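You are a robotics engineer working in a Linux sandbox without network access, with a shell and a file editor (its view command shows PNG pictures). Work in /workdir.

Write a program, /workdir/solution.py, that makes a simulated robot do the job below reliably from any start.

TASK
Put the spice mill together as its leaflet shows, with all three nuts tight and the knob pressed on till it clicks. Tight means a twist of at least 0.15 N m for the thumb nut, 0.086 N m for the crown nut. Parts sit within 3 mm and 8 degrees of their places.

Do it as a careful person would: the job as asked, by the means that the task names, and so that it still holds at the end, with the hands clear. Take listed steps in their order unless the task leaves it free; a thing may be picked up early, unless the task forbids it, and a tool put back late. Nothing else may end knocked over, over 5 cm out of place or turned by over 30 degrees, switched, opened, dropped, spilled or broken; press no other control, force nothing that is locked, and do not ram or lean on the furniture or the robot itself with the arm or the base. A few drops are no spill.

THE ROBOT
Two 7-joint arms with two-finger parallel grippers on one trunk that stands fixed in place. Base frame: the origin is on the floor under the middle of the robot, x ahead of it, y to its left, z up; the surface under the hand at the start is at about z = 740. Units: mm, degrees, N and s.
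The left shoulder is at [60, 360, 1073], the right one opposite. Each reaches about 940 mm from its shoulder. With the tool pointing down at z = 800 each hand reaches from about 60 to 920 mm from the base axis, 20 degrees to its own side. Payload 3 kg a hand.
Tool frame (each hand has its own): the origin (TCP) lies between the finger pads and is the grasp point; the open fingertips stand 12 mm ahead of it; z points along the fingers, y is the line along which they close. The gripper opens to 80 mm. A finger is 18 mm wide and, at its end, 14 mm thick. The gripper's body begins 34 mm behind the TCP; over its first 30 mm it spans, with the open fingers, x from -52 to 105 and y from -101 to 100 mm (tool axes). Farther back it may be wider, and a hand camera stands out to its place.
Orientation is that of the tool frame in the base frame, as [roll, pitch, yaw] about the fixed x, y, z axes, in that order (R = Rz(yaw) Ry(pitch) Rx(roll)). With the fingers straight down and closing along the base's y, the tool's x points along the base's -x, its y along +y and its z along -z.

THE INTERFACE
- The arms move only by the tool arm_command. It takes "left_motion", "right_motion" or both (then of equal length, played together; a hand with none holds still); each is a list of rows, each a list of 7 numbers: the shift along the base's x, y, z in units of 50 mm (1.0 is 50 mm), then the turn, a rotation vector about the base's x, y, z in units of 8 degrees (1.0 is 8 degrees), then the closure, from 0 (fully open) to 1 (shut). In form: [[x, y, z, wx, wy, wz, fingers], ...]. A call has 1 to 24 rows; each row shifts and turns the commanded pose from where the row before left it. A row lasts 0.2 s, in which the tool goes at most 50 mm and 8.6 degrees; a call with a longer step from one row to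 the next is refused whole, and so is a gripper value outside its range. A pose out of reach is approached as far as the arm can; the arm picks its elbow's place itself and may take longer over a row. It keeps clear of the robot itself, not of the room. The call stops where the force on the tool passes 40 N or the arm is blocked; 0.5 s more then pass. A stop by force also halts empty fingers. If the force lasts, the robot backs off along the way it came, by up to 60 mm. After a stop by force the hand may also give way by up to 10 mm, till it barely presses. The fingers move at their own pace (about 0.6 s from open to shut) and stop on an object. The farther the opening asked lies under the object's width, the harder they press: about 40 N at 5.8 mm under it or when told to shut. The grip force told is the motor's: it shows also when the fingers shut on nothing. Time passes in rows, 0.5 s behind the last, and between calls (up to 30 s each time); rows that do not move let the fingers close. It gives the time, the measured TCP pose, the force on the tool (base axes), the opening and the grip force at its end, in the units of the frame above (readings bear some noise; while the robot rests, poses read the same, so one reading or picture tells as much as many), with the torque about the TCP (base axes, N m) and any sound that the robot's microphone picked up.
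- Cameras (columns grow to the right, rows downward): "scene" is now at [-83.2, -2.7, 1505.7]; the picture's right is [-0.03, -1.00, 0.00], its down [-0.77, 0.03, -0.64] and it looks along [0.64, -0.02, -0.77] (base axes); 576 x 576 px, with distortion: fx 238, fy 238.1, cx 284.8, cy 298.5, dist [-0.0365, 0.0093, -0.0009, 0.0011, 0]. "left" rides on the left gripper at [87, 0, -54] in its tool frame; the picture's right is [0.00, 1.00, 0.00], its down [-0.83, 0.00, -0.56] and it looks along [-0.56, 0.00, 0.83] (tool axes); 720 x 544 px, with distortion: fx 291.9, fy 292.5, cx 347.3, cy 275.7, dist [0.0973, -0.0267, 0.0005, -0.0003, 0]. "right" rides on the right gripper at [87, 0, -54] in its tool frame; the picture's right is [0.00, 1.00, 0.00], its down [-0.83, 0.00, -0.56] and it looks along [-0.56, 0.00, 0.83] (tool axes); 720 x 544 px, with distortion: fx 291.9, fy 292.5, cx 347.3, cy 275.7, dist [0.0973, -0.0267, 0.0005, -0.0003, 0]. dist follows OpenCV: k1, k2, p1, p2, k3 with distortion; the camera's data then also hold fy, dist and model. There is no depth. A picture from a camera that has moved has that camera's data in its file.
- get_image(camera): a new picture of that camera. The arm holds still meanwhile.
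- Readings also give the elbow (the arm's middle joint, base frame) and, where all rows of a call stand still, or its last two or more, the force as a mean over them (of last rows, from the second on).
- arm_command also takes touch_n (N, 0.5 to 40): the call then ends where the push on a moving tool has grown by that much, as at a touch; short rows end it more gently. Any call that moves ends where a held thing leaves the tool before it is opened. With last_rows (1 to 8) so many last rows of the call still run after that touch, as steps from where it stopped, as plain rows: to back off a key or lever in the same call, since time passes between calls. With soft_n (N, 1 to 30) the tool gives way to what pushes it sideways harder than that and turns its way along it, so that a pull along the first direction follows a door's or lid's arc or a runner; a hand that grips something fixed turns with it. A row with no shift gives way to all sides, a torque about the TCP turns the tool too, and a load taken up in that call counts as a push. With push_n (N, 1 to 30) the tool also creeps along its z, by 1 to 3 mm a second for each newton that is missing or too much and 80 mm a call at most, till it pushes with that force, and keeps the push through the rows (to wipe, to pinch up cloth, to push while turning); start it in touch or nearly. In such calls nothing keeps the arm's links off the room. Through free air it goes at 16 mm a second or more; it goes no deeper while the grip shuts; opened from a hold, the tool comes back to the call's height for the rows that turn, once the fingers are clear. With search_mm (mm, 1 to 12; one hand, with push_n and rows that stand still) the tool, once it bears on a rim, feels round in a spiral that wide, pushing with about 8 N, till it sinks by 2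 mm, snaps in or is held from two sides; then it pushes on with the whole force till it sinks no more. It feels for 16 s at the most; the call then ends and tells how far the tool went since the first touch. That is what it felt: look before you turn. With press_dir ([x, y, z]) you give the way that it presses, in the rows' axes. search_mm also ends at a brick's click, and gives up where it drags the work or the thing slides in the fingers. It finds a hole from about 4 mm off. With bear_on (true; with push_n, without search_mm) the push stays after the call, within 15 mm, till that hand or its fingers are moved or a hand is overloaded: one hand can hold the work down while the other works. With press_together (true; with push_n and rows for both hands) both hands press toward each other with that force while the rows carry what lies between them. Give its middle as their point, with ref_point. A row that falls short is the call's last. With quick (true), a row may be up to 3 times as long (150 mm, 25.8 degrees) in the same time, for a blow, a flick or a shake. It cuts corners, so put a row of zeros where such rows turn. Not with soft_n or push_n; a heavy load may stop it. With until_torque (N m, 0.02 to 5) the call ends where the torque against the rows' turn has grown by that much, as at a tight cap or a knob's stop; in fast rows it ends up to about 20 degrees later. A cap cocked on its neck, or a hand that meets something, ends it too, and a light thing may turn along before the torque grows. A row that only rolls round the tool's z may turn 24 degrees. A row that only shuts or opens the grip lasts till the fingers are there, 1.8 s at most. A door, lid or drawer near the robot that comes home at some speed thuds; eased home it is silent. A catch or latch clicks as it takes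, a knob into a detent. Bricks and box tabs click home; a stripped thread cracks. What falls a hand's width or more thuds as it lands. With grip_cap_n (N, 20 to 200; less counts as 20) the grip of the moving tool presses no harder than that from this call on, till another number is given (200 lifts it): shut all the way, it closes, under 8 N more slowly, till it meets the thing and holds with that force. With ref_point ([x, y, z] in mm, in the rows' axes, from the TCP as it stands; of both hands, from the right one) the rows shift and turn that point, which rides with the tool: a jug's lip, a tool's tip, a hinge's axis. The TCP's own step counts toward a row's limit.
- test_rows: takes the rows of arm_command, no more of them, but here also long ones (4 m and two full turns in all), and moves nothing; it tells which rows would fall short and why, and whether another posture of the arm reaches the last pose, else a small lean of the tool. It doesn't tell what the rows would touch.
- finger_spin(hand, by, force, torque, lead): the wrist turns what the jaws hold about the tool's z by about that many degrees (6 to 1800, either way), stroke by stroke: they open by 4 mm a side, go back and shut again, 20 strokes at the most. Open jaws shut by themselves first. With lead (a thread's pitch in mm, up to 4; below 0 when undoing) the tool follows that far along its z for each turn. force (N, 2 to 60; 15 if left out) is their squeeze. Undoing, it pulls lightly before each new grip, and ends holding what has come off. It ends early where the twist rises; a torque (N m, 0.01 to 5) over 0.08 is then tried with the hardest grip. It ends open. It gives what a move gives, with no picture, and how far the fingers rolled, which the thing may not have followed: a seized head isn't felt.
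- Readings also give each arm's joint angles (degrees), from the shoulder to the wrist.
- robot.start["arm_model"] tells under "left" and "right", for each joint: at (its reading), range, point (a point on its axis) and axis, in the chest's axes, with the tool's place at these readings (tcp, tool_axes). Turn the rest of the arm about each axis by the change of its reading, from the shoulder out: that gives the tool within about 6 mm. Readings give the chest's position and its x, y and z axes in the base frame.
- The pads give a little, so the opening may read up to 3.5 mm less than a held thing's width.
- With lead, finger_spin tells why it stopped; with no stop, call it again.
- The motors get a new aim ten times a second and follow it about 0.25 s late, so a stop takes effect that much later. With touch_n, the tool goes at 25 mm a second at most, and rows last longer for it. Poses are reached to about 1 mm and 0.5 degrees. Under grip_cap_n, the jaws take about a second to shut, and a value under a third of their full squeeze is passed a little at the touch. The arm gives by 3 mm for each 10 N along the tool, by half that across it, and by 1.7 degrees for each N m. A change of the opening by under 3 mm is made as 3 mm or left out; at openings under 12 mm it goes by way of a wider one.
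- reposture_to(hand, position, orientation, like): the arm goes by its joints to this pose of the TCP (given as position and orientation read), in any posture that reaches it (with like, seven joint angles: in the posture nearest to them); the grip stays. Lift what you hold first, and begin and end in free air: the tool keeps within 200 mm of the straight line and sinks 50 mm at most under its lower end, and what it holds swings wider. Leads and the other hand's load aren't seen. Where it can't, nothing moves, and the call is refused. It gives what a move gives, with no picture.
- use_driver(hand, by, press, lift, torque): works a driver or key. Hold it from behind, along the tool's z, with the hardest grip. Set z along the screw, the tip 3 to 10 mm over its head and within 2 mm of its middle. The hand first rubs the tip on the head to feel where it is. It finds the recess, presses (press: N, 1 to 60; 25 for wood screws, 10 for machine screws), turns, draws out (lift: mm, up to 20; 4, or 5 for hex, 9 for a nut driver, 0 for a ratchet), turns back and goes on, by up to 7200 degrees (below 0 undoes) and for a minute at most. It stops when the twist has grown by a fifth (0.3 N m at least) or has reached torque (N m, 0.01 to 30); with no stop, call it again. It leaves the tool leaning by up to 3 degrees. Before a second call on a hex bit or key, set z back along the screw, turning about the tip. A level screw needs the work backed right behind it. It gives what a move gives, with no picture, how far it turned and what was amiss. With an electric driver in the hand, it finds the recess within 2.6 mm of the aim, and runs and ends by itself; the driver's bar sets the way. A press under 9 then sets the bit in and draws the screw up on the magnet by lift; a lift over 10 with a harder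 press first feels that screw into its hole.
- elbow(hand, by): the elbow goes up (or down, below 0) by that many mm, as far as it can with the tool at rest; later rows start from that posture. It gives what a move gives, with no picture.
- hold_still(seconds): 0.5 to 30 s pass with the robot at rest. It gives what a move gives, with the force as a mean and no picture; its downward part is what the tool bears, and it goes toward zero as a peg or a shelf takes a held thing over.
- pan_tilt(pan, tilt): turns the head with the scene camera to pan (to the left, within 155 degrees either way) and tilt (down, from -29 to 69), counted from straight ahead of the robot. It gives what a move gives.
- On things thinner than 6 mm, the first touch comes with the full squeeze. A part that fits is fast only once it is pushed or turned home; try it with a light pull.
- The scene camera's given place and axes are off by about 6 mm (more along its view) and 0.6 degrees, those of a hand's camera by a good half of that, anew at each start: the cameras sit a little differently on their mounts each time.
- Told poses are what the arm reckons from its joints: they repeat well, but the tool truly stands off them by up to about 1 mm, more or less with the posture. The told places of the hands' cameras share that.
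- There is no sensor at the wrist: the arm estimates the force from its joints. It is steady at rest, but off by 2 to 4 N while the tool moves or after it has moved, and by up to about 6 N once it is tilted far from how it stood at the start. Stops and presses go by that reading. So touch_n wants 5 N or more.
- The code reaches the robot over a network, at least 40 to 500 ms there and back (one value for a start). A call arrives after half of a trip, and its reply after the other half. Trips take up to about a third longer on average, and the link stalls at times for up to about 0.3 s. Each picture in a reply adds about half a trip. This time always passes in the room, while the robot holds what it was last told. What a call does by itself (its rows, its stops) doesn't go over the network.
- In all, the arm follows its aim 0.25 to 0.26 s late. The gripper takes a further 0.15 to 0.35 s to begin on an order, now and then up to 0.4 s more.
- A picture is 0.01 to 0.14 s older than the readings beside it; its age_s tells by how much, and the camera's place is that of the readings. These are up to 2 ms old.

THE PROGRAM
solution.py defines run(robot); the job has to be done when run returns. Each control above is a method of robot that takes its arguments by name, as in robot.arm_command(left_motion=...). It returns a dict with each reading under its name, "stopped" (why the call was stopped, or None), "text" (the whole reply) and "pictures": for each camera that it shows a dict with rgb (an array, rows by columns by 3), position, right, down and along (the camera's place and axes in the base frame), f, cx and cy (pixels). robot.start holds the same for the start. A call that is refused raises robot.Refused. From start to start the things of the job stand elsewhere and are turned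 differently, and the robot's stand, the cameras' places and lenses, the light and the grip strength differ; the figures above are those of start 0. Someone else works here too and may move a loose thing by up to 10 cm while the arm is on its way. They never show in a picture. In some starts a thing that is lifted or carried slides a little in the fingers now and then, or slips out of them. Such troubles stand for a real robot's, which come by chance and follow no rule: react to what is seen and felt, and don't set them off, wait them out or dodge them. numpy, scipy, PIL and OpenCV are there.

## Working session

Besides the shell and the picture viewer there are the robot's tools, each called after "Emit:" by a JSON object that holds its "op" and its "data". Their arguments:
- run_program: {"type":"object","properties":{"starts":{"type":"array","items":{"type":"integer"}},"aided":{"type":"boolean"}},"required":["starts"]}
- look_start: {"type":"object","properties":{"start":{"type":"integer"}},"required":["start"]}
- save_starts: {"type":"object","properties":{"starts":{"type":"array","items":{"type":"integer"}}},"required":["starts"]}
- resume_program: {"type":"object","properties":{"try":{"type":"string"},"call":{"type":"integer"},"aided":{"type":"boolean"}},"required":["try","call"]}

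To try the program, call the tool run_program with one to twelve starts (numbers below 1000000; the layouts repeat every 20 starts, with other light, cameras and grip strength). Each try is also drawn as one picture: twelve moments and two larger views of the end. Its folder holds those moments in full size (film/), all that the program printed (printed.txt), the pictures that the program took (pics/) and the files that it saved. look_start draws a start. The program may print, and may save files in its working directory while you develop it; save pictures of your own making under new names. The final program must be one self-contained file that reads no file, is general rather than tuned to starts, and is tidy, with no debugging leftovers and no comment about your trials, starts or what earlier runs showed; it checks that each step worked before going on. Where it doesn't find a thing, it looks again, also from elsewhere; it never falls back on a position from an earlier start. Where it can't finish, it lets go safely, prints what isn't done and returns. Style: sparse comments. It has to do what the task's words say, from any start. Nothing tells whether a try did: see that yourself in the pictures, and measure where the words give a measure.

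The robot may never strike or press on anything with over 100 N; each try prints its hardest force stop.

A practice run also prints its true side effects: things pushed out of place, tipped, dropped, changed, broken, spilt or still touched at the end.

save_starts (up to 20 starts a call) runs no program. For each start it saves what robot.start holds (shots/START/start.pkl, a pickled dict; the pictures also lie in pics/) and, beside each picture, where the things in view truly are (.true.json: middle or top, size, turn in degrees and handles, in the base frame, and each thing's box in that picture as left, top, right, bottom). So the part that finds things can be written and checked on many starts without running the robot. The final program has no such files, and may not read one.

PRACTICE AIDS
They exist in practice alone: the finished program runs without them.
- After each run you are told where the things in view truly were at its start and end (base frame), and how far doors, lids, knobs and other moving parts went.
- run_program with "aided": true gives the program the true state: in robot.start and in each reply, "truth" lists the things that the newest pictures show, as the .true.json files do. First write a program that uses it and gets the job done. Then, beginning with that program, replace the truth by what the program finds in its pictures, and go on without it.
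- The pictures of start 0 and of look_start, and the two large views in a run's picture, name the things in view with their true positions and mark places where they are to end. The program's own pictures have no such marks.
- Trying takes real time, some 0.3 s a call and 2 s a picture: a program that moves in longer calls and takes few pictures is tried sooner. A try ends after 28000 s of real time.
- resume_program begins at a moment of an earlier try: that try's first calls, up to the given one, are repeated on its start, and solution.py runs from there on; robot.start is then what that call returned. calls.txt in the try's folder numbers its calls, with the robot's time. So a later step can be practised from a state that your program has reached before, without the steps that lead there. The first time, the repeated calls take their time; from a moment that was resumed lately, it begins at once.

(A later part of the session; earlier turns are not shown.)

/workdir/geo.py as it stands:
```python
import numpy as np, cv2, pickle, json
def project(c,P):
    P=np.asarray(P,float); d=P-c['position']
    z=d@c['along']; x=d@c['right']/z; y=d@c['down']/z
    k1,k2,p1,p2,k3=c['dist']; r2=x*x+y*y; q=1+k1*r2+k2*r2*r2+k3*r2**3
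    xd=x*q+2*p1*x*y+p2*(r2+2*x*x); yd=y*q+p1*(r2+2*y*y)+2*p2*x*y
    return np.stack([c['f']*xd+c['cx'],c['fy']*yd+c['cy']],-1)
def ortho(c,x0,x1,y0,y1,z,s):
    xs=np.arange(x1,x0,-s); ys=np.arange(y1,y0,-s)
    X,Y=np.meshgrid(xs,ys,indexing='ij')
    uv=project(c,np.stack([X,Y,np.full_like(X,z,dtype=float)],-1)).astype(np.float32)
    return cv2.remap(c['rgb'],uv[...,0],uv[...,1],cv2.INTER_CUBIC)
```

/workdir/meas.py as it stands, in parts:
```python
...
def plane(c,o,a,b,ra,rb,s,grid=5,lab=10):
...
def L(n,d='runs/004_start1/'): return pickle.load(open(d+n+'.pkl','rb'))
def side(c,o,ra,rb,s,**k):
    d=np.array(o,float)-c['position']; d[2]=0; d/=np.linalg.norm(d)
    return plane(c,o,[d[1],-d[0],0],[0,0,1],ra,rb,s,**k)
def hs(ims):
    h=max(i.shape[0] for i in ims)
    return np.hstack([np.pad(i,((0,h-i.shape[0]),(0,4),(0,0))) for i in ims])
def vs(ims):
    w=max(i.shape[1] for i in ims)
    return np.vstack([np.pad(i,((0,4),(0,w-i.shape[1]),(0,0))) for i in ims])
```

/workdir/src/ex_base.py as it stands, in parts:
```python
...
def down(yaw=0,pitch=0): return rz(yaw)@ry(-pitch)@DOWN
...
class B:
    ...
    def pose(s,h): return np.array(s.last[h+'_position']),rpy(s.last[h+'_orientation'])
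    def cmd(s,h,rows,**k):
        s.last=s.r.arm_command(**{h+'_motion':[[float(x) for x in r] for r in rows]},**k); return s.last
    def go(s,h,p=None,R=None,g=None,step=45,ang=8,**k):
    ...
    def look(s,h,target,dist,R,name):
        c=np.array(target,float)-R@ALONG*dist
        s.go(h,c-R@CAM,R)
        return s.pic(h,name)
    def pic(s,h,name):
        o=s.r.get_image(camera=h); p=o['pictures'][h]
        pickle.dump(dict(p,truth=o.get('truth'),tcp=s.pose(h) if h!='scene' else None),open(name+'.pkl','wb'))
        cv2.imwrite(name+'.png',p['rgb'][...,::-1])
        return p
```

View /workdir/pics/a.png

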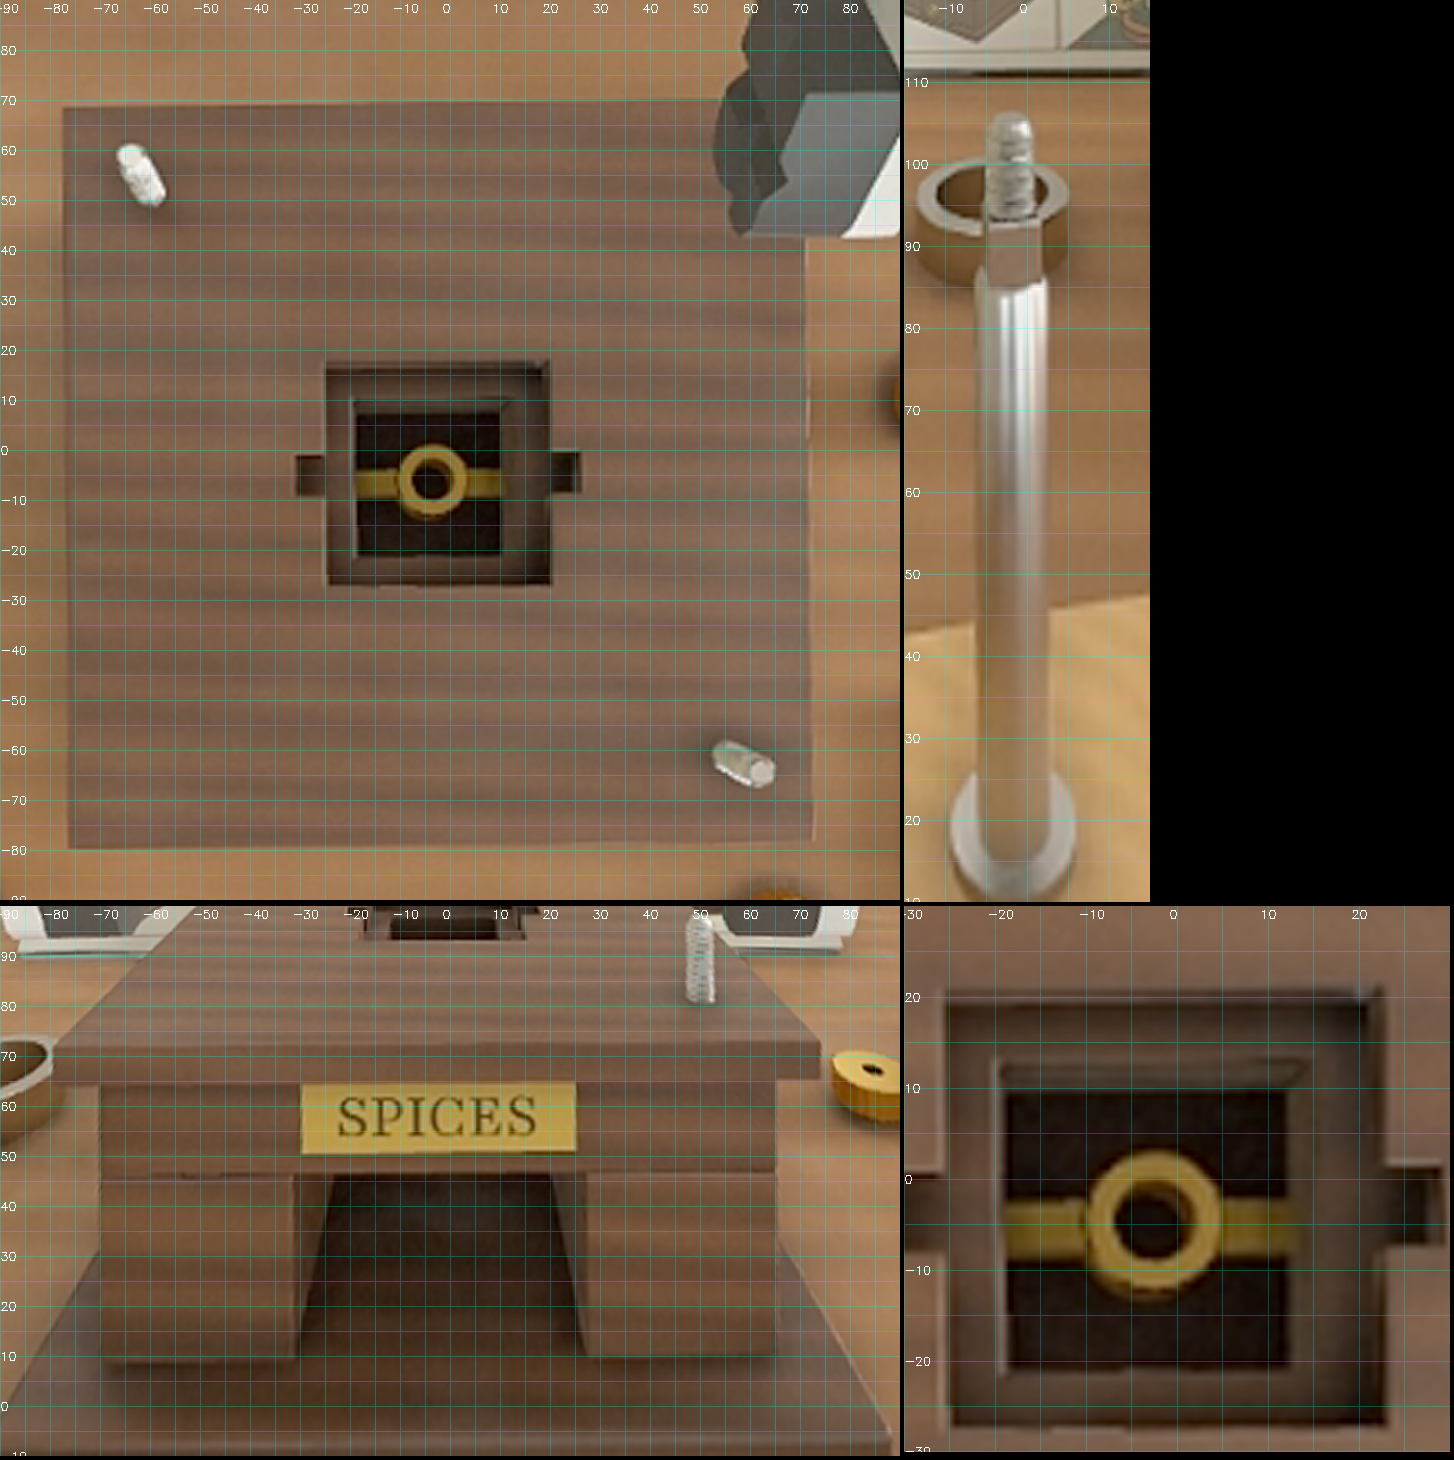

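```bash
cd /workdir; cat > fitlib.py <<'E'
import numpy as np, cv2, pickle
from scipy.spatial.transform import Rotation as Rot
from scipy.ndimage import map_coordinates
from geo import project
def rz(a):
    a=np.radians(a); return np.array([[np.cos(a),-np.sin(a),0],[np.sin(a),np.cos(a),0],[0,0,1]])
def corr(c,e):
    A=np.array([c['right'],c['down'],c['along']]).T
    d=dict(c); d['position']=c['position']+A@np.array(e[:3]); B=A@Rot.from_rotvec(np.radians(e[3:])).as_matrix()
    d['right'],d['down'],d['along']=B.T; return d
def seg(a,b,n=None,m=.08):
    a=np.array(a,float); b=np.array(b,float); n=n or 12
    t=np.linspace(m,1-m,n)[:,None]; return np.hstack([a+(b-a)*t,np.tile((b-a)/np.linalg.norm(b-a),(n,1))])
def circ(r,z,n=40,a0=0,a1=360,c=(0,0)):
    a=np.radians(np.linspace(a0,a1,n,endpoint=False)+(a1-a0)/n/2)
    return np.stack([c[0]+r*np.cos(a),c[1]+r*np.sin(a),z+0*a,-np.sin(a),np.cos(a),0*a],1)
def rect(x0,x1,y0,y1,z,n=12):
    q=[(x0,y0,z),(x1,y0,z),(x1,y1,z),(x0,y1,z)]
    return np.vstack([seg(q[i],q[(i+1)%4],n) for i in range(4)])
def place(E,R,t): return np.hstack([E[:,:3]@R.T+t,E[:,3:]@R.T])
def prep(c):
    if 'im' not in c: c['im']=cv2.GaussianBlur(np.log(c['rgb'].astype(np.float32)+25),(0,0),.7)
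    return c['im']
def search(c,E,w):
    uv=project(c,E[:,:3]); t=project(c,E[:,:3]+.1*E[:,3:])-uv; t/=np.linalg.norm(t,axis=1)[:,None]+1e-9
    n=np.stack([-t[:,1],t[:,0]],1); s=np.arange(-w-1,w+1.01,.5)
    g=0
    for k in (-1,0,1):
        q=(uv[:,None]+s[None,:,None]*n[:,None]+k*t[:,None]).astype(np.float32)
        g=g+cv2.remap(prep(c),q[...,0],q[...,1],cv2.INTER_CUBIC,borderMode=cv2.BORDER_REPLICATE)/3
    d=np.linalg.norm(g[:,2:]-g[:,:-2],axis=2); s=s[1:-1]
    i=np.argmax(d[:,1:-1]*np.exp(-.5*(s[1:-1]/(w+.5))**2),1)+1; r=np.arange(len(i))
    a,b,cc=d[r,i-1],d[r,i],d[r,i+1]
    off=s[i]+.5*np.clip(.5*(a-cc)/(a-2*b+cc-1e-9),-1,1)
    ok=(b>=a)&(b>=cc)&(uv[:,0]>3)&(uv[:,0]<716)&(uv[:,1]>3)&(uv[:,1]<520)
    return uv+off[:,None]*n,n,np.where(ok,np.minimum(b/.1,1),0)
def fit(p,free,fun,cams,ws=(8,6,4,3,2,2,1.5),prior={}):
    p=dict(p); p0=dict(p)
    for w in ws:
        obs=[search(c,E,w) for c,E in fun(p,cams)]
        def res(q): return np.concatenate([((project(c,E[:,:3])-o[0])*o[1]).sum(1) for (c,E),o in zip(fun(q,cams),obs)])
        W=np.concatenate([o[2] for o in obs])
        for it in range(4):
            r=res(p); J=np.stack([(res({**p,k:p[k]+.01})-r)/.01 for k in free],1)
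            ww=W/(1+(r/(w/4))**2)
            H=J.T@(J*ww[:,None]); g=J.T@(r*ww)
            pr=np.array([1/prior.get(k,30)**2 for k in free]); H+=np.diag(pr); g+=pr*np.array([p[k]-p0[k] for k in free])
            d=-np.linalg.solve(H,g)
            for k,x in zip(free,d): p[k]+=x
    r=res(p); sd=np.sqrt(np.diag(np.linalg.inv(H)))*.5
    print('med',np.round(np.median(abs(r[W>.3])),2),' '.join(f'{k}={p[k]:.2f}({s:.2f})' for k,s in zip(free,sd)))
    return p
def draw(c,E,s=3,pad=15):
    uv=project(c,E[:,:3]); lo=np.maximum(uv.min(0)-pad,0).astype(int); hi=np.minimum(uv.max(0)+pad,c['rgb'].shape[1::-1]).astype(int)
    a=cv2.resize(c['rgb'][lo[1]:hi[1],lo[0]:hi[0],::-1],None,fx=s,fy=s,interpolation=cv2.INTER_CUBIC)
    a=np.clip((a/255.)**.75*255,0,255).astype(np.uint8)
    for u in (uv-lo+.5)*s-.5: cv2.circle(a,(int(round(u[0])),int(round(u[1]))),1,(255,255,0),-1)
    return a[::-1,::-1].copy()
EK=['e0','e1','e2','e3','e4','e5']
E
cat > f1.py <<'E'
from fitlib import *
from meas import L,hs,vs
names=['box0','box1','box2','box3','boxf0']
cams=[L(n) for n in names]
def fun(p,cams):
    out=[]
    for n,c in zip(names,cams):
        z=p['z']
        E=[rect(-p['h'],p['h'],-p['h'],p['h'],z,20),rect(-p['s'],p['s'],-p['s'],p['s'],z)]
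        if n!='boxf0':
            E+=[circ(p['ro'],p['zb'],24),circ(p['ri'],p['zb'],20)]
            for s in (1,-1):
                E+=[seg((s*p['nl'],-p['nw'],z),(s*p['nl'],p['nw'],z),5,.2)]+[seg((s*p['s'],k*p['nw'],z),(s*p['nl'],k*p['nw'],z),4,.2) for k in (1,-1)]
        if n in('box1','boxf0'):
            E+=[seg((-85,-p['b'],p['zp']),(85,-p['b'],p['zp']))]
        if n=='box2': E+=[seg((-p['b'],-80,p['zp']),(-p['b'],80,p['zp']))]
        if n=='boxf0':
            f=-p['f']
            E+=[seg((k*p['ow'],f,p['zp']),(k*p['ow'],f,p['zo'])) for k in (1,-1)]+[seg((-28,f,p['zo']),(28,f,p['zo']))]
            E+=[seg((k*p['f'],f,p['zp']),(k*p['f'],f,p['zo'])) for k in (1,-1)]+[seg((k*33,f,p['zp']),(k*68,f,p['zp'])) for k in (1,-1)]
            E+=[seg((k*p['b'],-85,p['zp']),(k*p['b'],-40,p['zp'])) for k in (1,-1)]
            E+=[seg((-28,f,p['l0']),(28,f,p['l0']))]+[seg((k*p['lw'],f,p['l0']),(k*p['lw'],f,p['l0']+12),5) for k in (1,-1)]
        out.append((corr(c,[p[k] for k in EK]),place(np.vstack(E),rz(p['yaw']),[p['x'],p['y'],740])))
    return out
p=dict(e0=-3,e1=3,e2=0,e3=0,e4=0,e5=0,x=659,y=31,yaw=-90,z=80,h=77,s=23.3,nl=29,nw=4,ro=7.5,ri=4.5,zb=62,b=85,zp=10,f=70,ow=30,zo=50,l0=54,lw=29)
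pr=dict(e0=3,e1=3,e2=3,e3=.4,e4=.4,e5=.4,x=.3,y=.3)
if __name__=='__main__':
    p=fit(p,EK+['x','y','yaw','z','h','s'],fun,cams,(10,10,8,6,4),pr)
    p=fit(p,list(p),fun,cams,prior=pr)
    pickle.dump(p,open('p_box.pkl','wb'))
    o=fun(p,cams)
    cv2.imwrite('pics/a.png',vs([hs([draw(*o[0],2),draw(*o[4],2)]),hs([draw(*o[1],1.5),draw(*o[2],1.5)])]))
E
python3 f1.py
```

```text
med 0.38 e0=-1.60(0.09) e1=1.38(0.08) e2=-1.72(0.09) e3=-0.46(0.02) e4=-0.08(0.03) e5=0.51(0.03) x=657.85(0.02) y=31.22(0.02) yaw=-89.98(0.03) z=76.93(0.06) h=76.17(0.04) s=23.09(0.03)
med 0.2 e0=-1.82(0.10) e1=1.96(0.12) e2=-2.27(0.18) e3=-0.35(0.03) e4=-0.01(0.03) e5=0.51(0.04) x=657.83(0.02) y=31.26(0.02) yaw=-89.98(0.04) z=77.34(0.09) h=76.19(0.07) s=23.16(0.03) nl=29.21(0.07) nw=4.21(0.04) ro=7.57(0.04) ri=4.50(0.05) zb=63.64(0.13) b=85.34(0.10) zp=8.24(0.13) f=69.23(0.09) ow=30.28(0.08) zo=47.27(0.16) l0=51.55(0.15) lw=28.14(0.14)
```

View /workdir/pics/a.png

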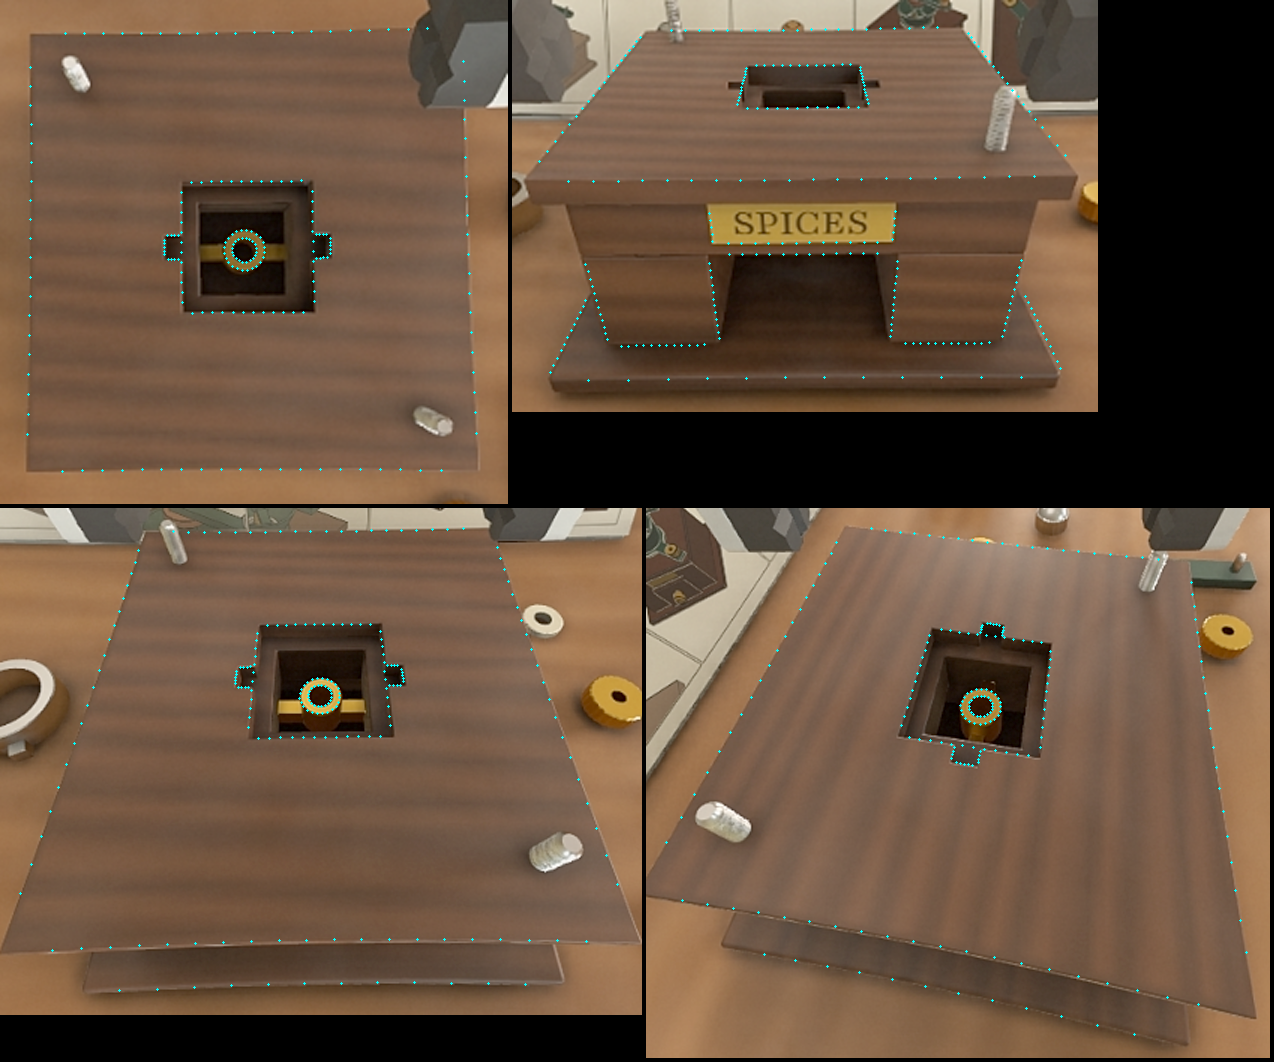

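```bash
cd /workdir; cat > f2.py <<'E'
from fitlib import *
from meas import L,hs,vs,side,plane
pb=pickle.load(open('p_box.pkl','rb')); e=[pb[k] for k in EK]
def run(names,model,p,ws=(8,6,4,3,2,2,1.5),first=('x','y'),s=3,prior={}):
    cams=[corr(L(n),e) for n in names]
    def fun(p,cams): return [(c,place(model(p,n,(c['position']-[p['x'],p['y'],740])@rz(p.get('yaw',0))),rz(p.get('yaw',0)),[p['x'],p['y'],740])) for n,c in zip(names,cams)]
    p=fit(p,list(first),fun,cams,ws,prior)
    p=fit(p,list(p),fun,cams,ws[2:],prior)
    return p,[draw(*o,s) for o in fun(p,cams)]
def az(v): return np.degrees(np.arctan2(v[1],v[0]))
def sil(r,z0,z1,v,n=8,r1=None):
    a=np.radians(az(v)); out=[]; r1=r1 or r
    for s in (1,-1):
        b=a+s*np.arccos(r/np.hypot(v[0],v[1])); u=np.array([np.cos(b),np.sin(b)])
        out.append(seg([*(u*r),z0],[*(u*r1),z1],n))
    return np.vstack(out)
def hop(p,n,v):
    E=[circ(p['ro'],p['zr']),circ(p['ri'],p['zr']),circ(p['hr'],p['zh'],24),circ(p['hi'],p['zh'],20)]
    for s in (1,-1):
        if n=='hop3' and s*v[0]<0: continue
        E+=[circ(p['fh'],p['zf'],12,c=(s*p['fx'],0)),seg((s*p['fl'],-p['fw'],p['zf']),(s*p['fl'],p['fw'],p['zf']),6)]
        E+=[seg((s*65,k*p['fw'],p['zf']),(s*92,k*p['fw'],p['zf']),6) for k in (1,-1)]
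        E+=[seg((s*14,k*p['bw'],p['zb']),(s*34,k*p['bw'],p['zb']),6) for k in (1,-1)]
    return np.vstack(E)
if __name__=='__main__':
    p,im=run(['hop0','hop1','hop2','hop3'],hop,dict(x=698,y=337,yaw=-143,ro=42,ri=39,zr=34,hr=10,zh=42,hi=5,fh=3.8,zf=3,fx=82,fl=94,fw=10,bw=6,zb=36),first=('x','y','yaw'),s=1.7)
    def cone(p,n,v): return np.vstack([circ(p['r'],p['z']),circ(p['ri'],p['z'],20)]+([circ(p['rb'],0,16,az(v)-60,az(v)+60)] if n!='cone0' else []))
    p,im2=run(['cone0','cone1','cone2'],cone,dict(x=418,y=260,r=11,z=20,ri=5,rb=15))
    def ring(p,n,v): return np.vstack([circ(p['r'],p['z']),circ(p['ri'],p['z'])]+[seg((s*p['l'],-2.5,p['zl']),(s*p['l'],2.5,p['zl']),4) for s in(1,-1)]+[seg((s*23.5,k*p['w'],p['zl']),(s*27.5,k*p['w'],p['zl']),4) for s in(1,-1) for k in (1,-1)])
    p,im3=run(['ring0','ring1','box0','box1'],ring,dict(x=688,y=185,yaw=-155,r=22.5,z=16,ri=17,l=28,zl=12,w=3.3))
    def spin(p,n,v): return np.vstack([sil(p['r'],32,85,v,16),circ(p['rf'],p['zf'],20,az(v)-120,az(v)+120),sil(p['rt'],99,107,v)])
    p,im4=run(['spin0','spin1','spin2'],spin,dict(x=516,y=177,r=4.5,rf=7.5,zf=24,rt=3))
    cv2.imwrite('pics/a.png',vs([hs(im[:3]),hs(im2+im3[:2]),hs([side(corr(L(n),e),[p['x'],p['y'],740],(-12,12),(80,115),.08,grid=1,lab=5) for n in ('spin0','spin1')]+[side(corr(L(n),e),[p['x'],p['y'],740],(-12,12),(10,45),.08,grid=1,lab=5) for n in ('spin0',)]+[side(corr(L('cone2'),e),[418,260,740],(-18,18),(-5,30),.08,grid=1,lab=5)])]))
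E
python3 f2.py
```

```text
med 0.53 x=697.30(0.03) y=336.65(0.03) yaw=-142.78(0.04)
med 0.24 x=697.47(0.02) y=336.52(0.02) yaw=-142.99(0.02) ro=40.46(0.03) ri=40.46(0.03) zr=33.56(0.05) hr=10.56(0.04) zh=41.10(0.06) hi=4.85(0.04) fh=3.89(0.03) zf=3.06(0.06) fx=82.51(0.05) fl=93.33(0.06) fw=10.87(0.04) bw=5.99(0.04) zb=35.27(0.07)
med 0.61 x=416.90(0.04) y=260.38(0.04)
med 0.41 x=416.97(0.05) y=260.41(0.04) r=11.50(0.04) z=20.11(0.06) ri=4.74(0.04) rb=14.90(0.08)
med 0.5 x=686.96(0.04) y=185.38(0.04)
med 0.23 x=687.15(0.03) y=185.39(0.03) yaw=-155.10(0.13) r=22.29(0.04) z=15.50(0.06) ri=16.65(0.03) l=28.11(0.09) zl=7.16(0.11) w=3.55(0.05)
med nan x=nan(nan) y=nan(nan)
med nan x=nan(nan) y=nan(nan) r=nan(nan) rf=nan(nan) zf=nan(nan) rt=nan(nan)/workdir/f2.py:14: RuntimeWarning: invalid value encountered in arccos
  b=a+s*np.arccos(r/np.hypot(v[0],v[1])); u=np.array([np.cos(b),np.sin(b)])
numpy/_core/fromnumeric.py:3860: RuntimeWarning: Mean of empty slice.
  return _methods._mean(a, axis=axis, dtype=dtype,
numpy/_core/_methods.py:144: RuntimeWarning: invalid value encountered in scalar divide
  ret = ret.dtype.type(ret / rcount)
/workdir/fitlib.py:54: RuntimeWarning: invalid value encountered in cast
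  uv=project(c,E[:,:3]); lo=np.maximum(uv.min(0)-pad,0).astype(int); hi=np.minimum(uv.max(0)+pad,c['rgb'].shape[1::-1]).astype(int)
Traceback (most recent call last):
  File "/workdir/f2.py", line 32, in <module>
    p,im4=run(['spin0','spin1','spin2'],spin,dict(x=516,y=177,r=4.5,rf=7.5,zf=24,rt=3))
          ~~~^^^^^^^^^^^^^^^^^^^^^^^^^^^^^^^^^^^^^^^^^^^^^^^^^^^^^^^^^^^^^^^^^^^^^^^^^^
  File "/workdir/f2.py", line 9, in run
    return p,[draw(*o,s) for o in fun(p,cams)]
              ~~~~^^^^^^
  File "/workdir/fitlib.py", line 55, in draw
    a=cv2.resize(c['rgb'][lo[1]:hi[1],lo[0]:hi[0],::-1],None,fx=s,fy=s,interpolation=cv2.INTER_CUBIC)
cv2.error: OpenCV(4.12.0) /io/opencv/modules/imgproc/src/resize.cpp:4208: error: (-215:Assertion failed) !ssize.empty() in function 'resize'
```

View /workdir/pics/a.png

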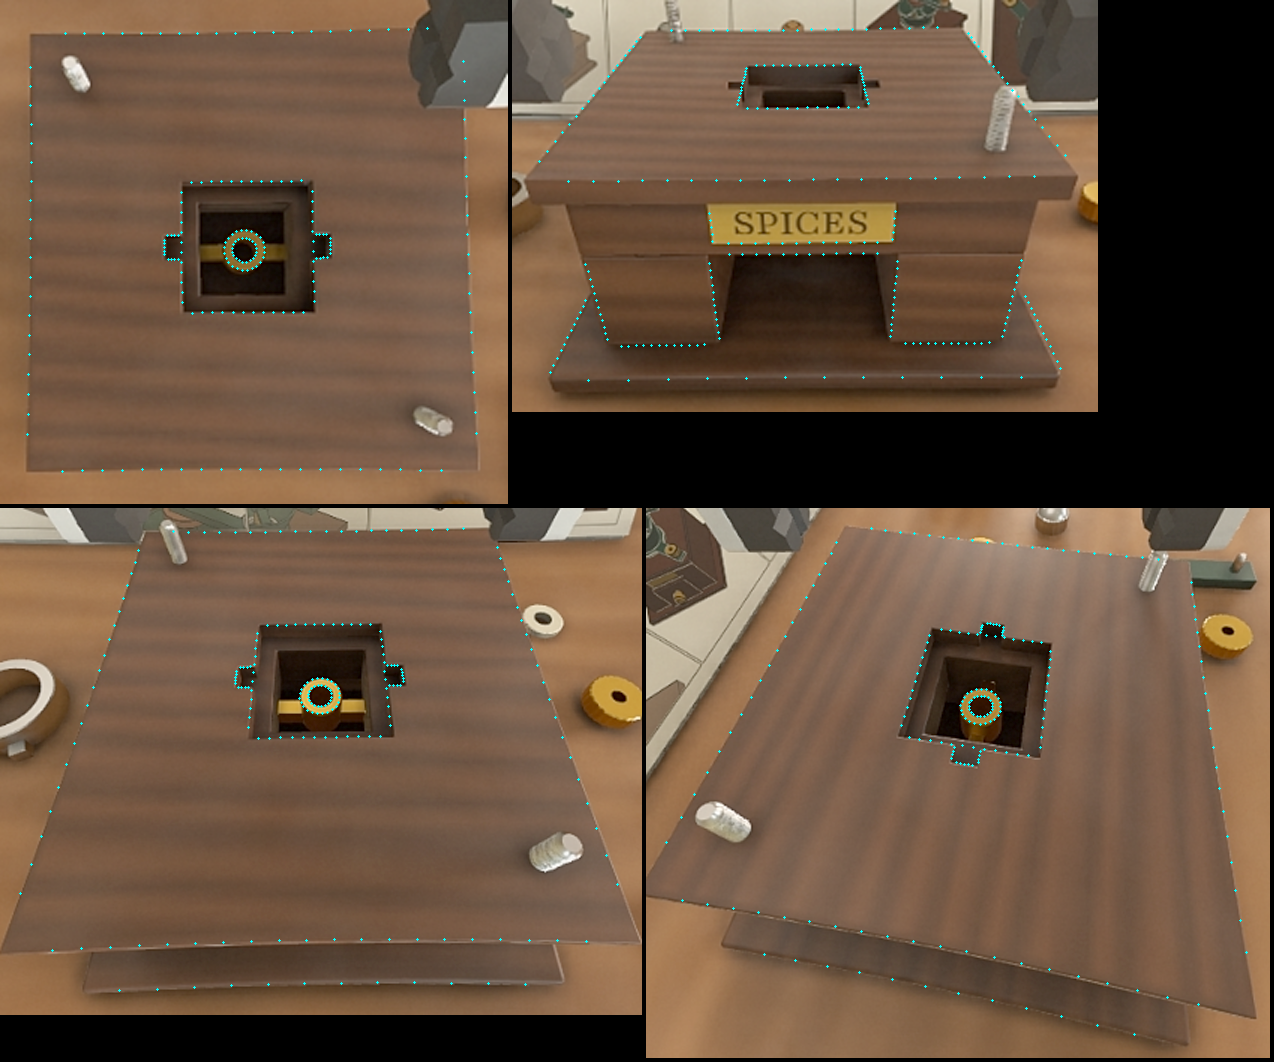

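```bash
cd /workdir; sed -i "s/\['spin0','spin1','spin2'\]/['spin0','spin1']/; s/ro=42,ri=39/ro=40.5,ri=37.5/" f2.py; python3 f2.py
cat > f3.py <<'E'
from fitlib import *
from meas import L,hs,vs,side,plane
from f2 import az,sil
def draw_m(p,n,v):
    z=p['dz']; 
    E=[rect(-p['dw'],p['dw'],p['y0'],p['y1'],z)[:36+12],rect(-p['iw'],p['iw'],p['y0']+p['dw']-p['iw'],p['y1']-p['dw']+p['iw'],z)]
    E+=[rect(-p['fw'],p['fw'],p['f0'],p['f1'],p['fz'])]
    return np.vstack(E)
obj={'d':(['draw0','draw1','draw2','draw3'],draw_m),
 'c':(['col0','col1','spac1'],lambda p,n,v:np.vstack([circ(p['cr'],8),circ(p['ci'],8,20)])),
 's':(['spac0','spac1','col0'],lambda p,n,v:np.vstack([circ(p['sr'],20),circ(p['si'],20,20)])),
 't':(['spac0','spac1','col0','col1'],lambda p,n,v:np.vstack([circ(p['tr'],p['tz']),circ(p['ti'],p['tz'],20)])),
 'w':(['wash0','draw3'],lambda p,n,v:np.vstack([circ(p['wr'],5),circ(p['wi'],5,20)])),
 'k':(['crank0','crank1','crank2'],lambda p,n,v:np.vstack([rect(-46,46,-p['kw'],p['kw'],p['kz'],16),rect(p['kh']-p['ks'],p['kh']+p['ks'],-p['ks'],p['ks'],p['kz'],5)])),
}
p=dict(e0=0,e1=0,e2=0,e3=0,e4=0,e5=0,dx=722,dy=-292,da=179,dz=36,dw=29,iw=25,y0=-36,y1=64.5,fw=32,f0=-44,f1=-37,fz=40,cx=427,cy=-102,ca=0,cr=18.8,ci=5,sx=472,sy=-27,sa=0,sr=8,si=5,tx=538,ty=-68,ta=0,tr=12.3,ti=3,tz=10,wx=744,wy=-98,wa=0,wr=11,wi=5,kx=518,ky=-160,ka=-173,kw=9,kz=8,kh=-37,ks=3.8)
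C={n:L(n) for o in obj.values() for n in o[0]}
def fun(p,_):
    out=[]
    for k,(ns,m) in obj.items():
        for n in ns:
            c=corr(C[n],[p[k] for k in EK]); R=rz(p[k+'a']); t=[p[k+'x'],p[k+'y'],740]
            out.append((c,place(m(p,n,(c['position']-t)@R),R,t)))
    return out
for c in C.values(): prep(c)
pr=dict(e0=3,e1=3,e2=3,e3=.4,e4=.4,e5=.4)
p=fit(p,EK,fun,None,(12,12,10,8,6,4),pr)
p=fit(p,[k for k in p if k not in('ca','sa','ta','wa')],fun,None,(6,4,3,2,2),pr)
pickle.dump(p,open('p_r.pkl','wb'))
o=fun(p,None); e=[p[k] for k in EK]
ims=[]
for i in (0,1,2,3,5,8,11,14,18): 
    try: ims.append(draw(*o[i],2))
    except Exception as ex: print(i,'x')
a=np.radians(119); u=np.array([np.sin(a),-np.cos(a),0])
ims2=[plane(corr(L('knob0'),e),[623,-283,753],u,np.cross([0,0,1],u),(-22,22),(-16,16),.08,grid=1,lab=5),side(corr(L('crown1'),e),[643,-163,740],(-15,15),(-10,25),.08,grid=1,lab=5),plane(corr(L('draw1'),e),[722,-292,758],[0,-1,0],[1,0,0],(-70,-35),(-18,18),.08,grid=1,lab=5)]
cv2.imwrite('pics/b.png',vs([hs(ims[:4]),hs(ims[4:]),hs(ims2)]))
E
python3 f3.py
```

```text
med 0.47 x=697.32(0.03) y=336.68(0.03) yaw=-142.83(0.04)
med 0.27 x=697.45(0.03) y=336.51(0.02) yaw=-143.00(0.02) ro=40.46(0.03) ri=38.36(0.07) zr=33.59(0.06) hr=10.53(0.04) zh=41.08(0.06) hi=4.86(0.04) fh=3.89(0.04) zf=3.04(0.06) fx=82.50(0.05) fl=93.36(0.06) fw=10.87(0.04) bw=6.01(0.04) zb=35.25(0.07)
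med 0.61 x=416.90(0.04) y=260.38(0.04)
med 0.41 x=416.97(0.05) y=260.41(0.04) r=11.50(0.04) z=20.11(0.06) ri=4.74(0.04) rb=14.90(0.08)
med 0.5 x=686.96(0.04) y=185.38(0.04)
med 0.23 x=687.15(0.03) y=185.39(0.03) yaw=-155.10(0.13) r=22.29(0.04) z=15.50(0.06) ri=16.65(0.03) l=28.11(0.09) zl=7.16(0.11) w=3.55(0.05)
med 0.19 x=516.05(0.05) y=177.14(0.04)
med 0.19 x=516.14(0.06) y=177.15(0.04) r=4.46(0.05) rf=7.56(0.08) zf=23.50(0.20) rt=2.92(0.05)
med 1.15 e0=-3.03(0.06) e1=3.13(0.04) e2=4.28(0.04) e3=-0.01(0.02) e4=1.43(0.02) e5=-0.10(0.02)
med 0.31 e0=-1.33(0.07) e1=2.26(0.07) e2=5.59(0.05) e3=0.09(0.02) e4=0.77(0.03) e5=-0.24(0.03) dx=720.95(0.09) dy=-292.49(6.71) da=179.33(0.05) dz=34.36(0.07) dw=29.09(0.05) iw=24.96(0.05) y0=-36.55(6.71) y1=63.91(6.71) fw=32.03(0.04) f0=-43.68(6.71) f1=-35.24(6.71) fz=38.70(0.08) cx=425.68(0.05) cy=-101.67(0.05) cr=18.82(0.03) ci=4.76(0.03) sx=471.28(0.06) sy=-26.38(0.04) sr=7.83(0.03) si=4.61(0.04) tx=539.59(0.10) ty=-69.42(0.07) tr=13.01(0.05) ti=3.67(0.09) tz=7.16(0.12) wx=741.61(0.07) wy=-97.62(0.06) wr=10.99(0.04) wi=4.56(0.06) kx=517.37(0.04) ky=-159.71(0.04) ka=-172.50(0.05) kw=8.95(0.03) kz=7.01(0.06) kh=-36.07(0.05) ks=3.44(0.03)
```

View /workdir/pics/a.png

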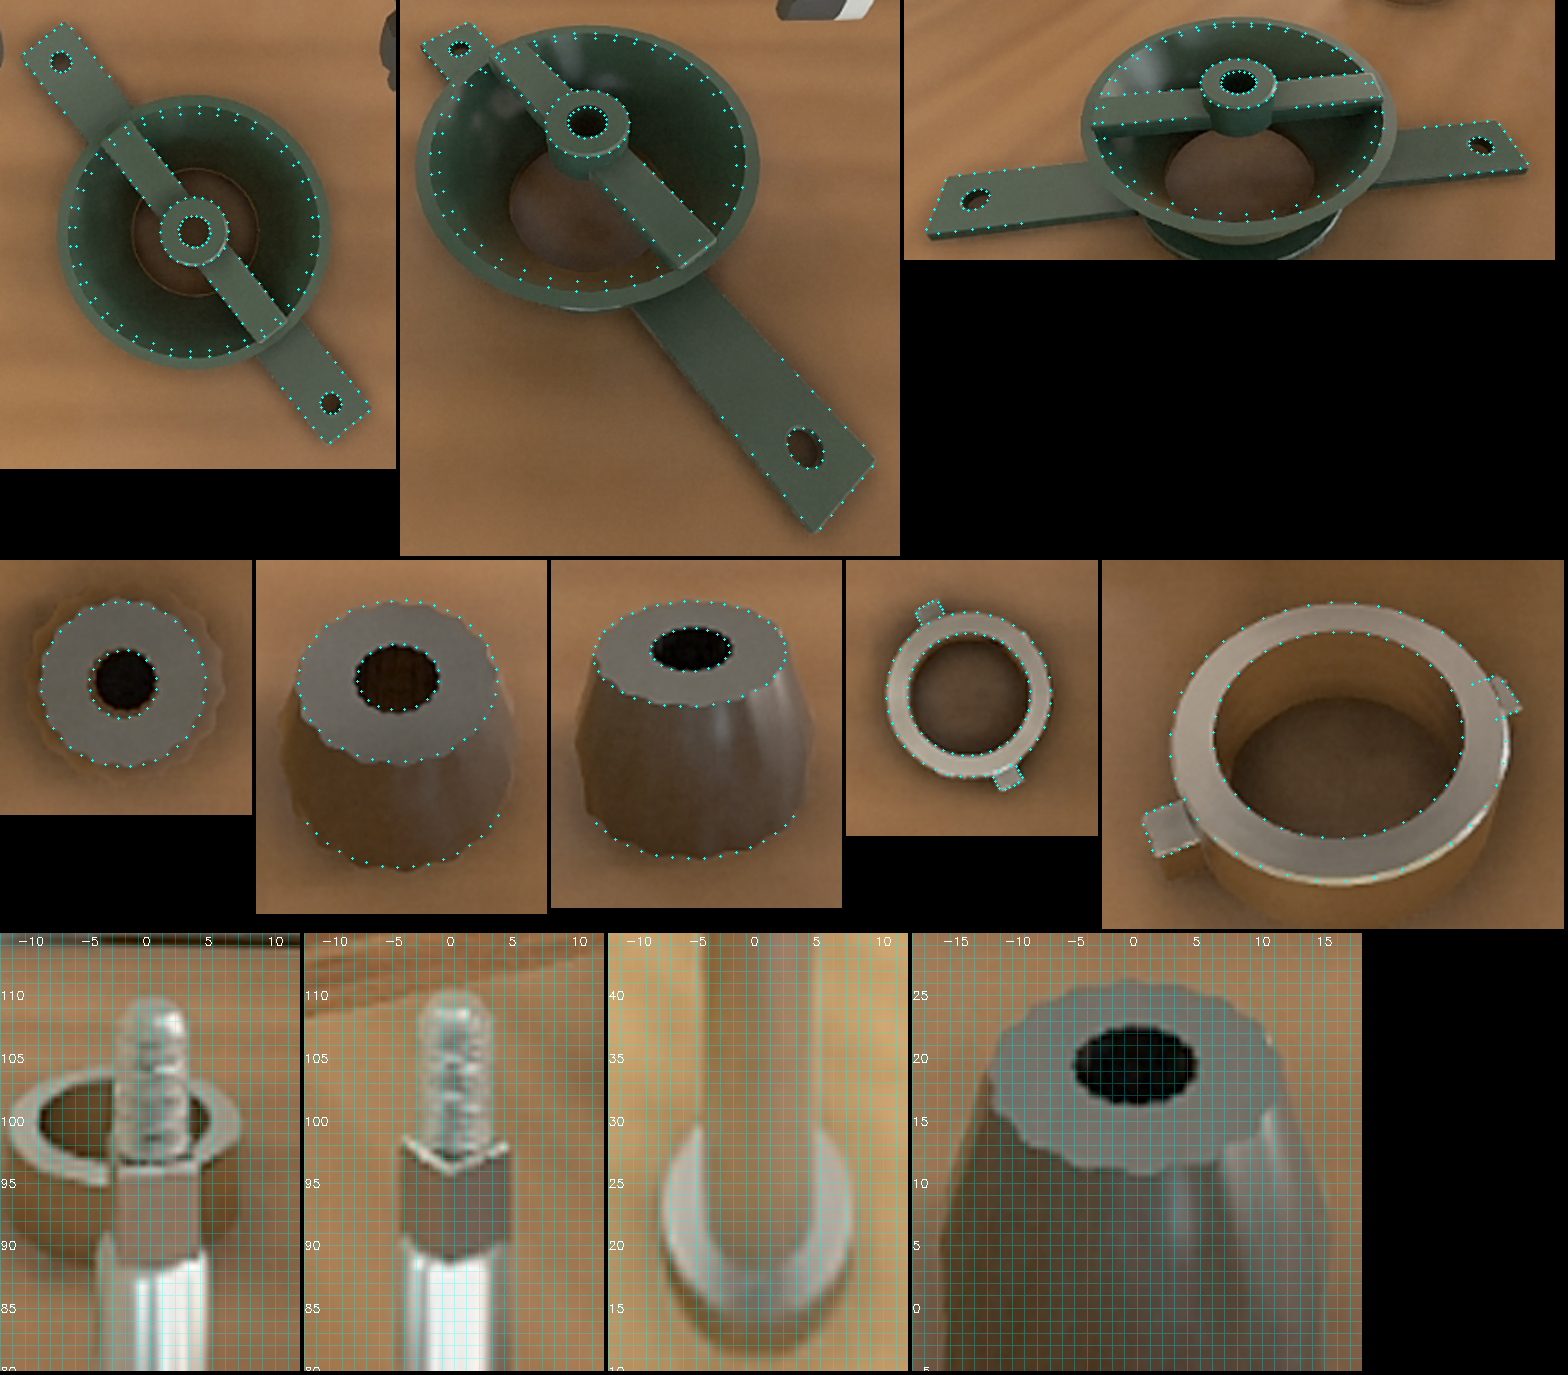

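View /workdir/pics/b.png

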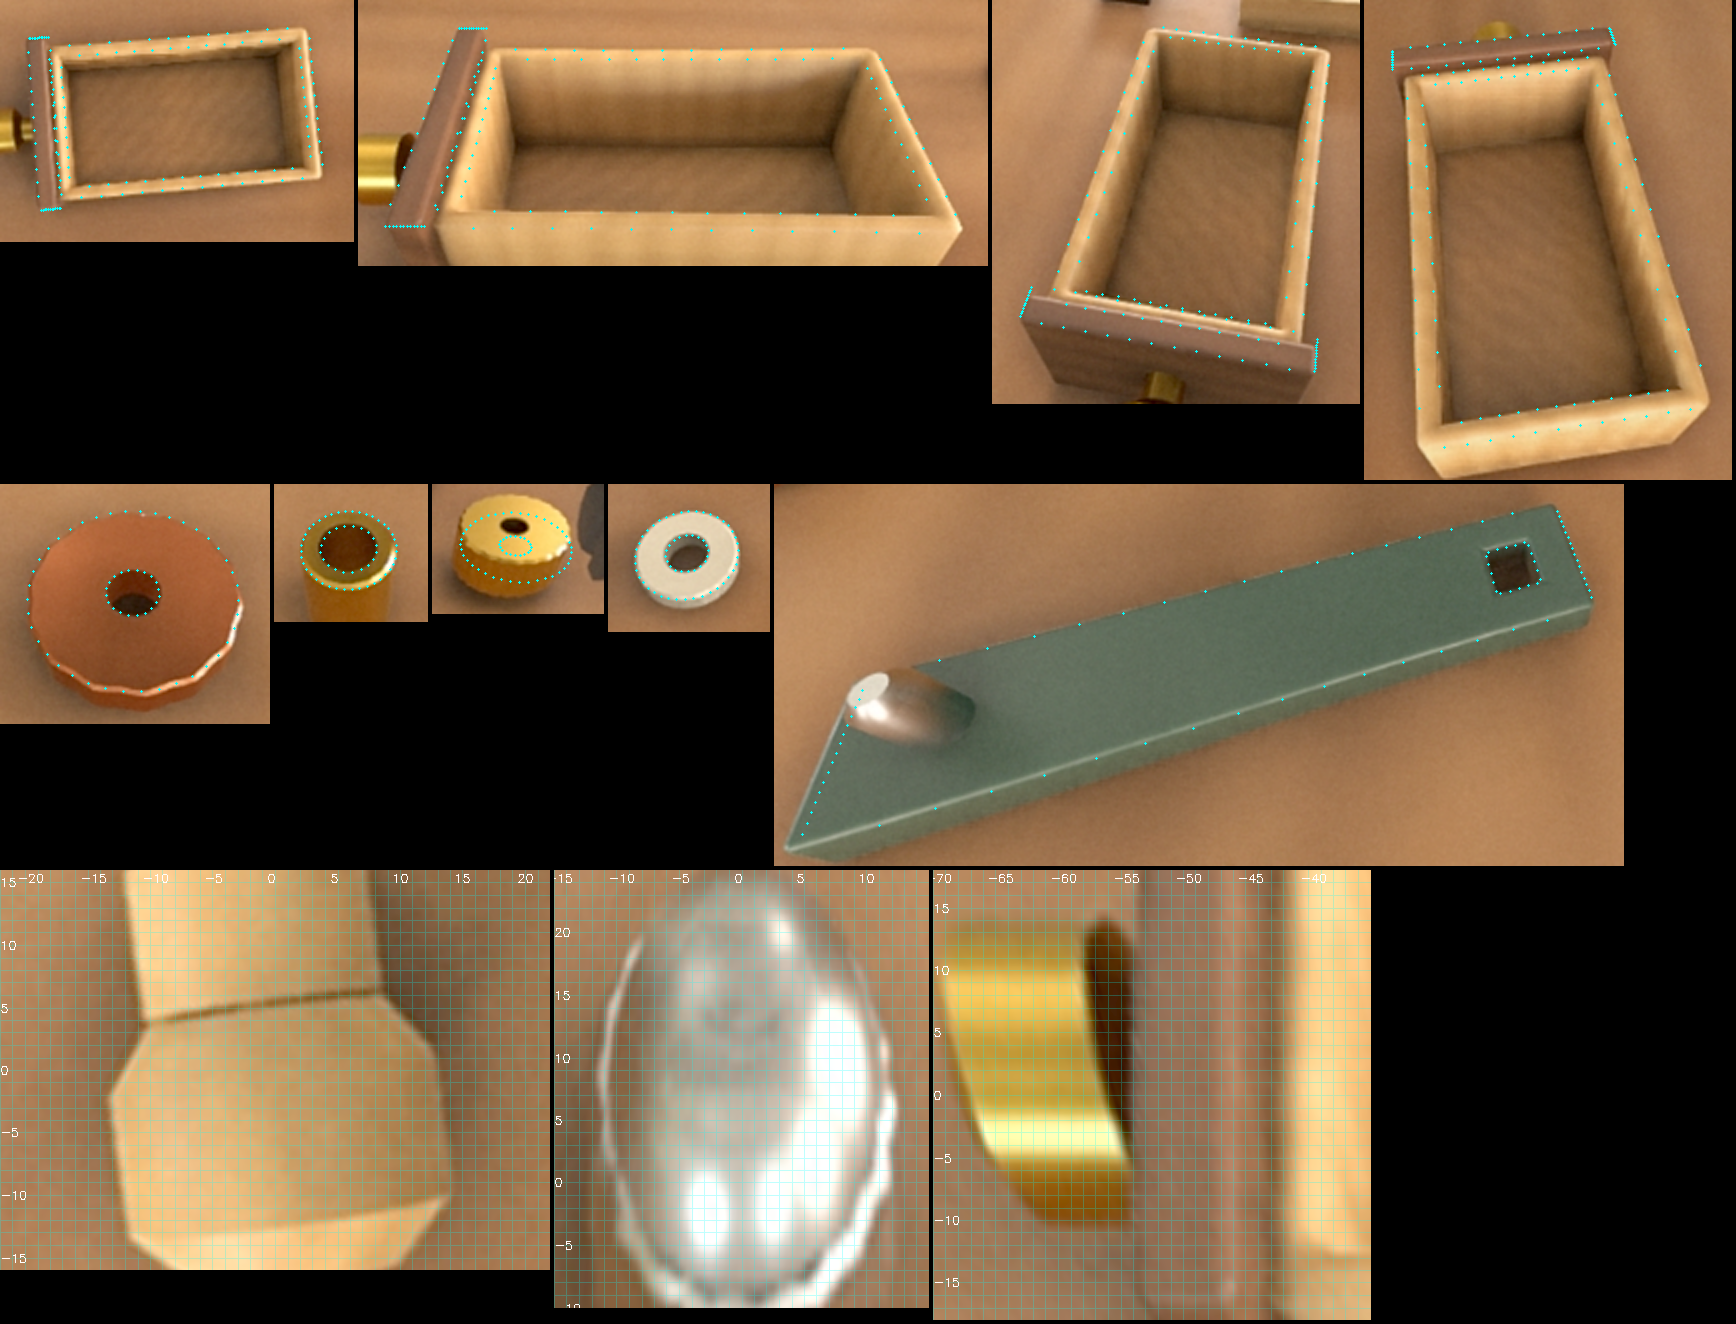

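```bash
cd /workdir; cat > src/ex3.py <<'E'
def run(robot):
    b=B(robot)
    b.go('right',[550,-120,1000],down(0))
    R=down(-90,56)
    b.go('left',[550,250,1000],down(-90,0))
    b.look('left',[550,-120,1060],300,R,'h0')
    b.go('right',R=down(90)); b.pic('left','h1')
    b.go('right',g=.8); b.cmd('right',[[0]*6+[.8]]*4); b.look('left',[550,-120,1020],200,R,'h2')
    b.go('right',R=down(0)); b.pic('left','h3'); b.pic('right','r3')
    b.look('left',[550,-120,1060],300,R,'h4')
    b.go('left',[450,450,1050],down(0))
    h='right'
    for d in (0.3,0.3,0.3,-0.3,-0.3,0.6,-0.6,1,-1,0,0,0.15,0.15):
        p0,R0=b.pose(h)
        o=b.cmd(h,[[d/50,d/50,d/50,0,0,0,.8]])
        p1,R1=b.pose(h)
        print(d,np.round(p1-p0,2),np.round(Rot.from_matrix(R1@R0.T).as_rotvec(degrees=True),2),o[h+'_contact_force'],o[h+'_grip_width'])
    for i in range(6):
        p0,R0=b.pose(h); s=(-1)**i
        o=b.cmd(h,[[s*.5,s*.5,0,0,0,s*.5,.8]]*2+[[0]*6+[.8]]*(i//2*2))
        p1,R1=b.pose(h); o=robot.hold_still(seconds=1); b.last=o; p2,R2=b.pose(h)
        print(s*50,np.round(p1-p0,2),np.round(p2-p1,2),np.round(Rot.from_matrix(R1@R0.T).as_rotvec(degrees=True),2),o[h+'_contact_force'])
    print(o['text']); print(o.keys())
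    print(robot.test_rows(right_motion=[[8,0,-5,0,0,0,0]]))
E
cat src/ex_base.py src/ex3.py > solution.py
```

```text
(no output)
```

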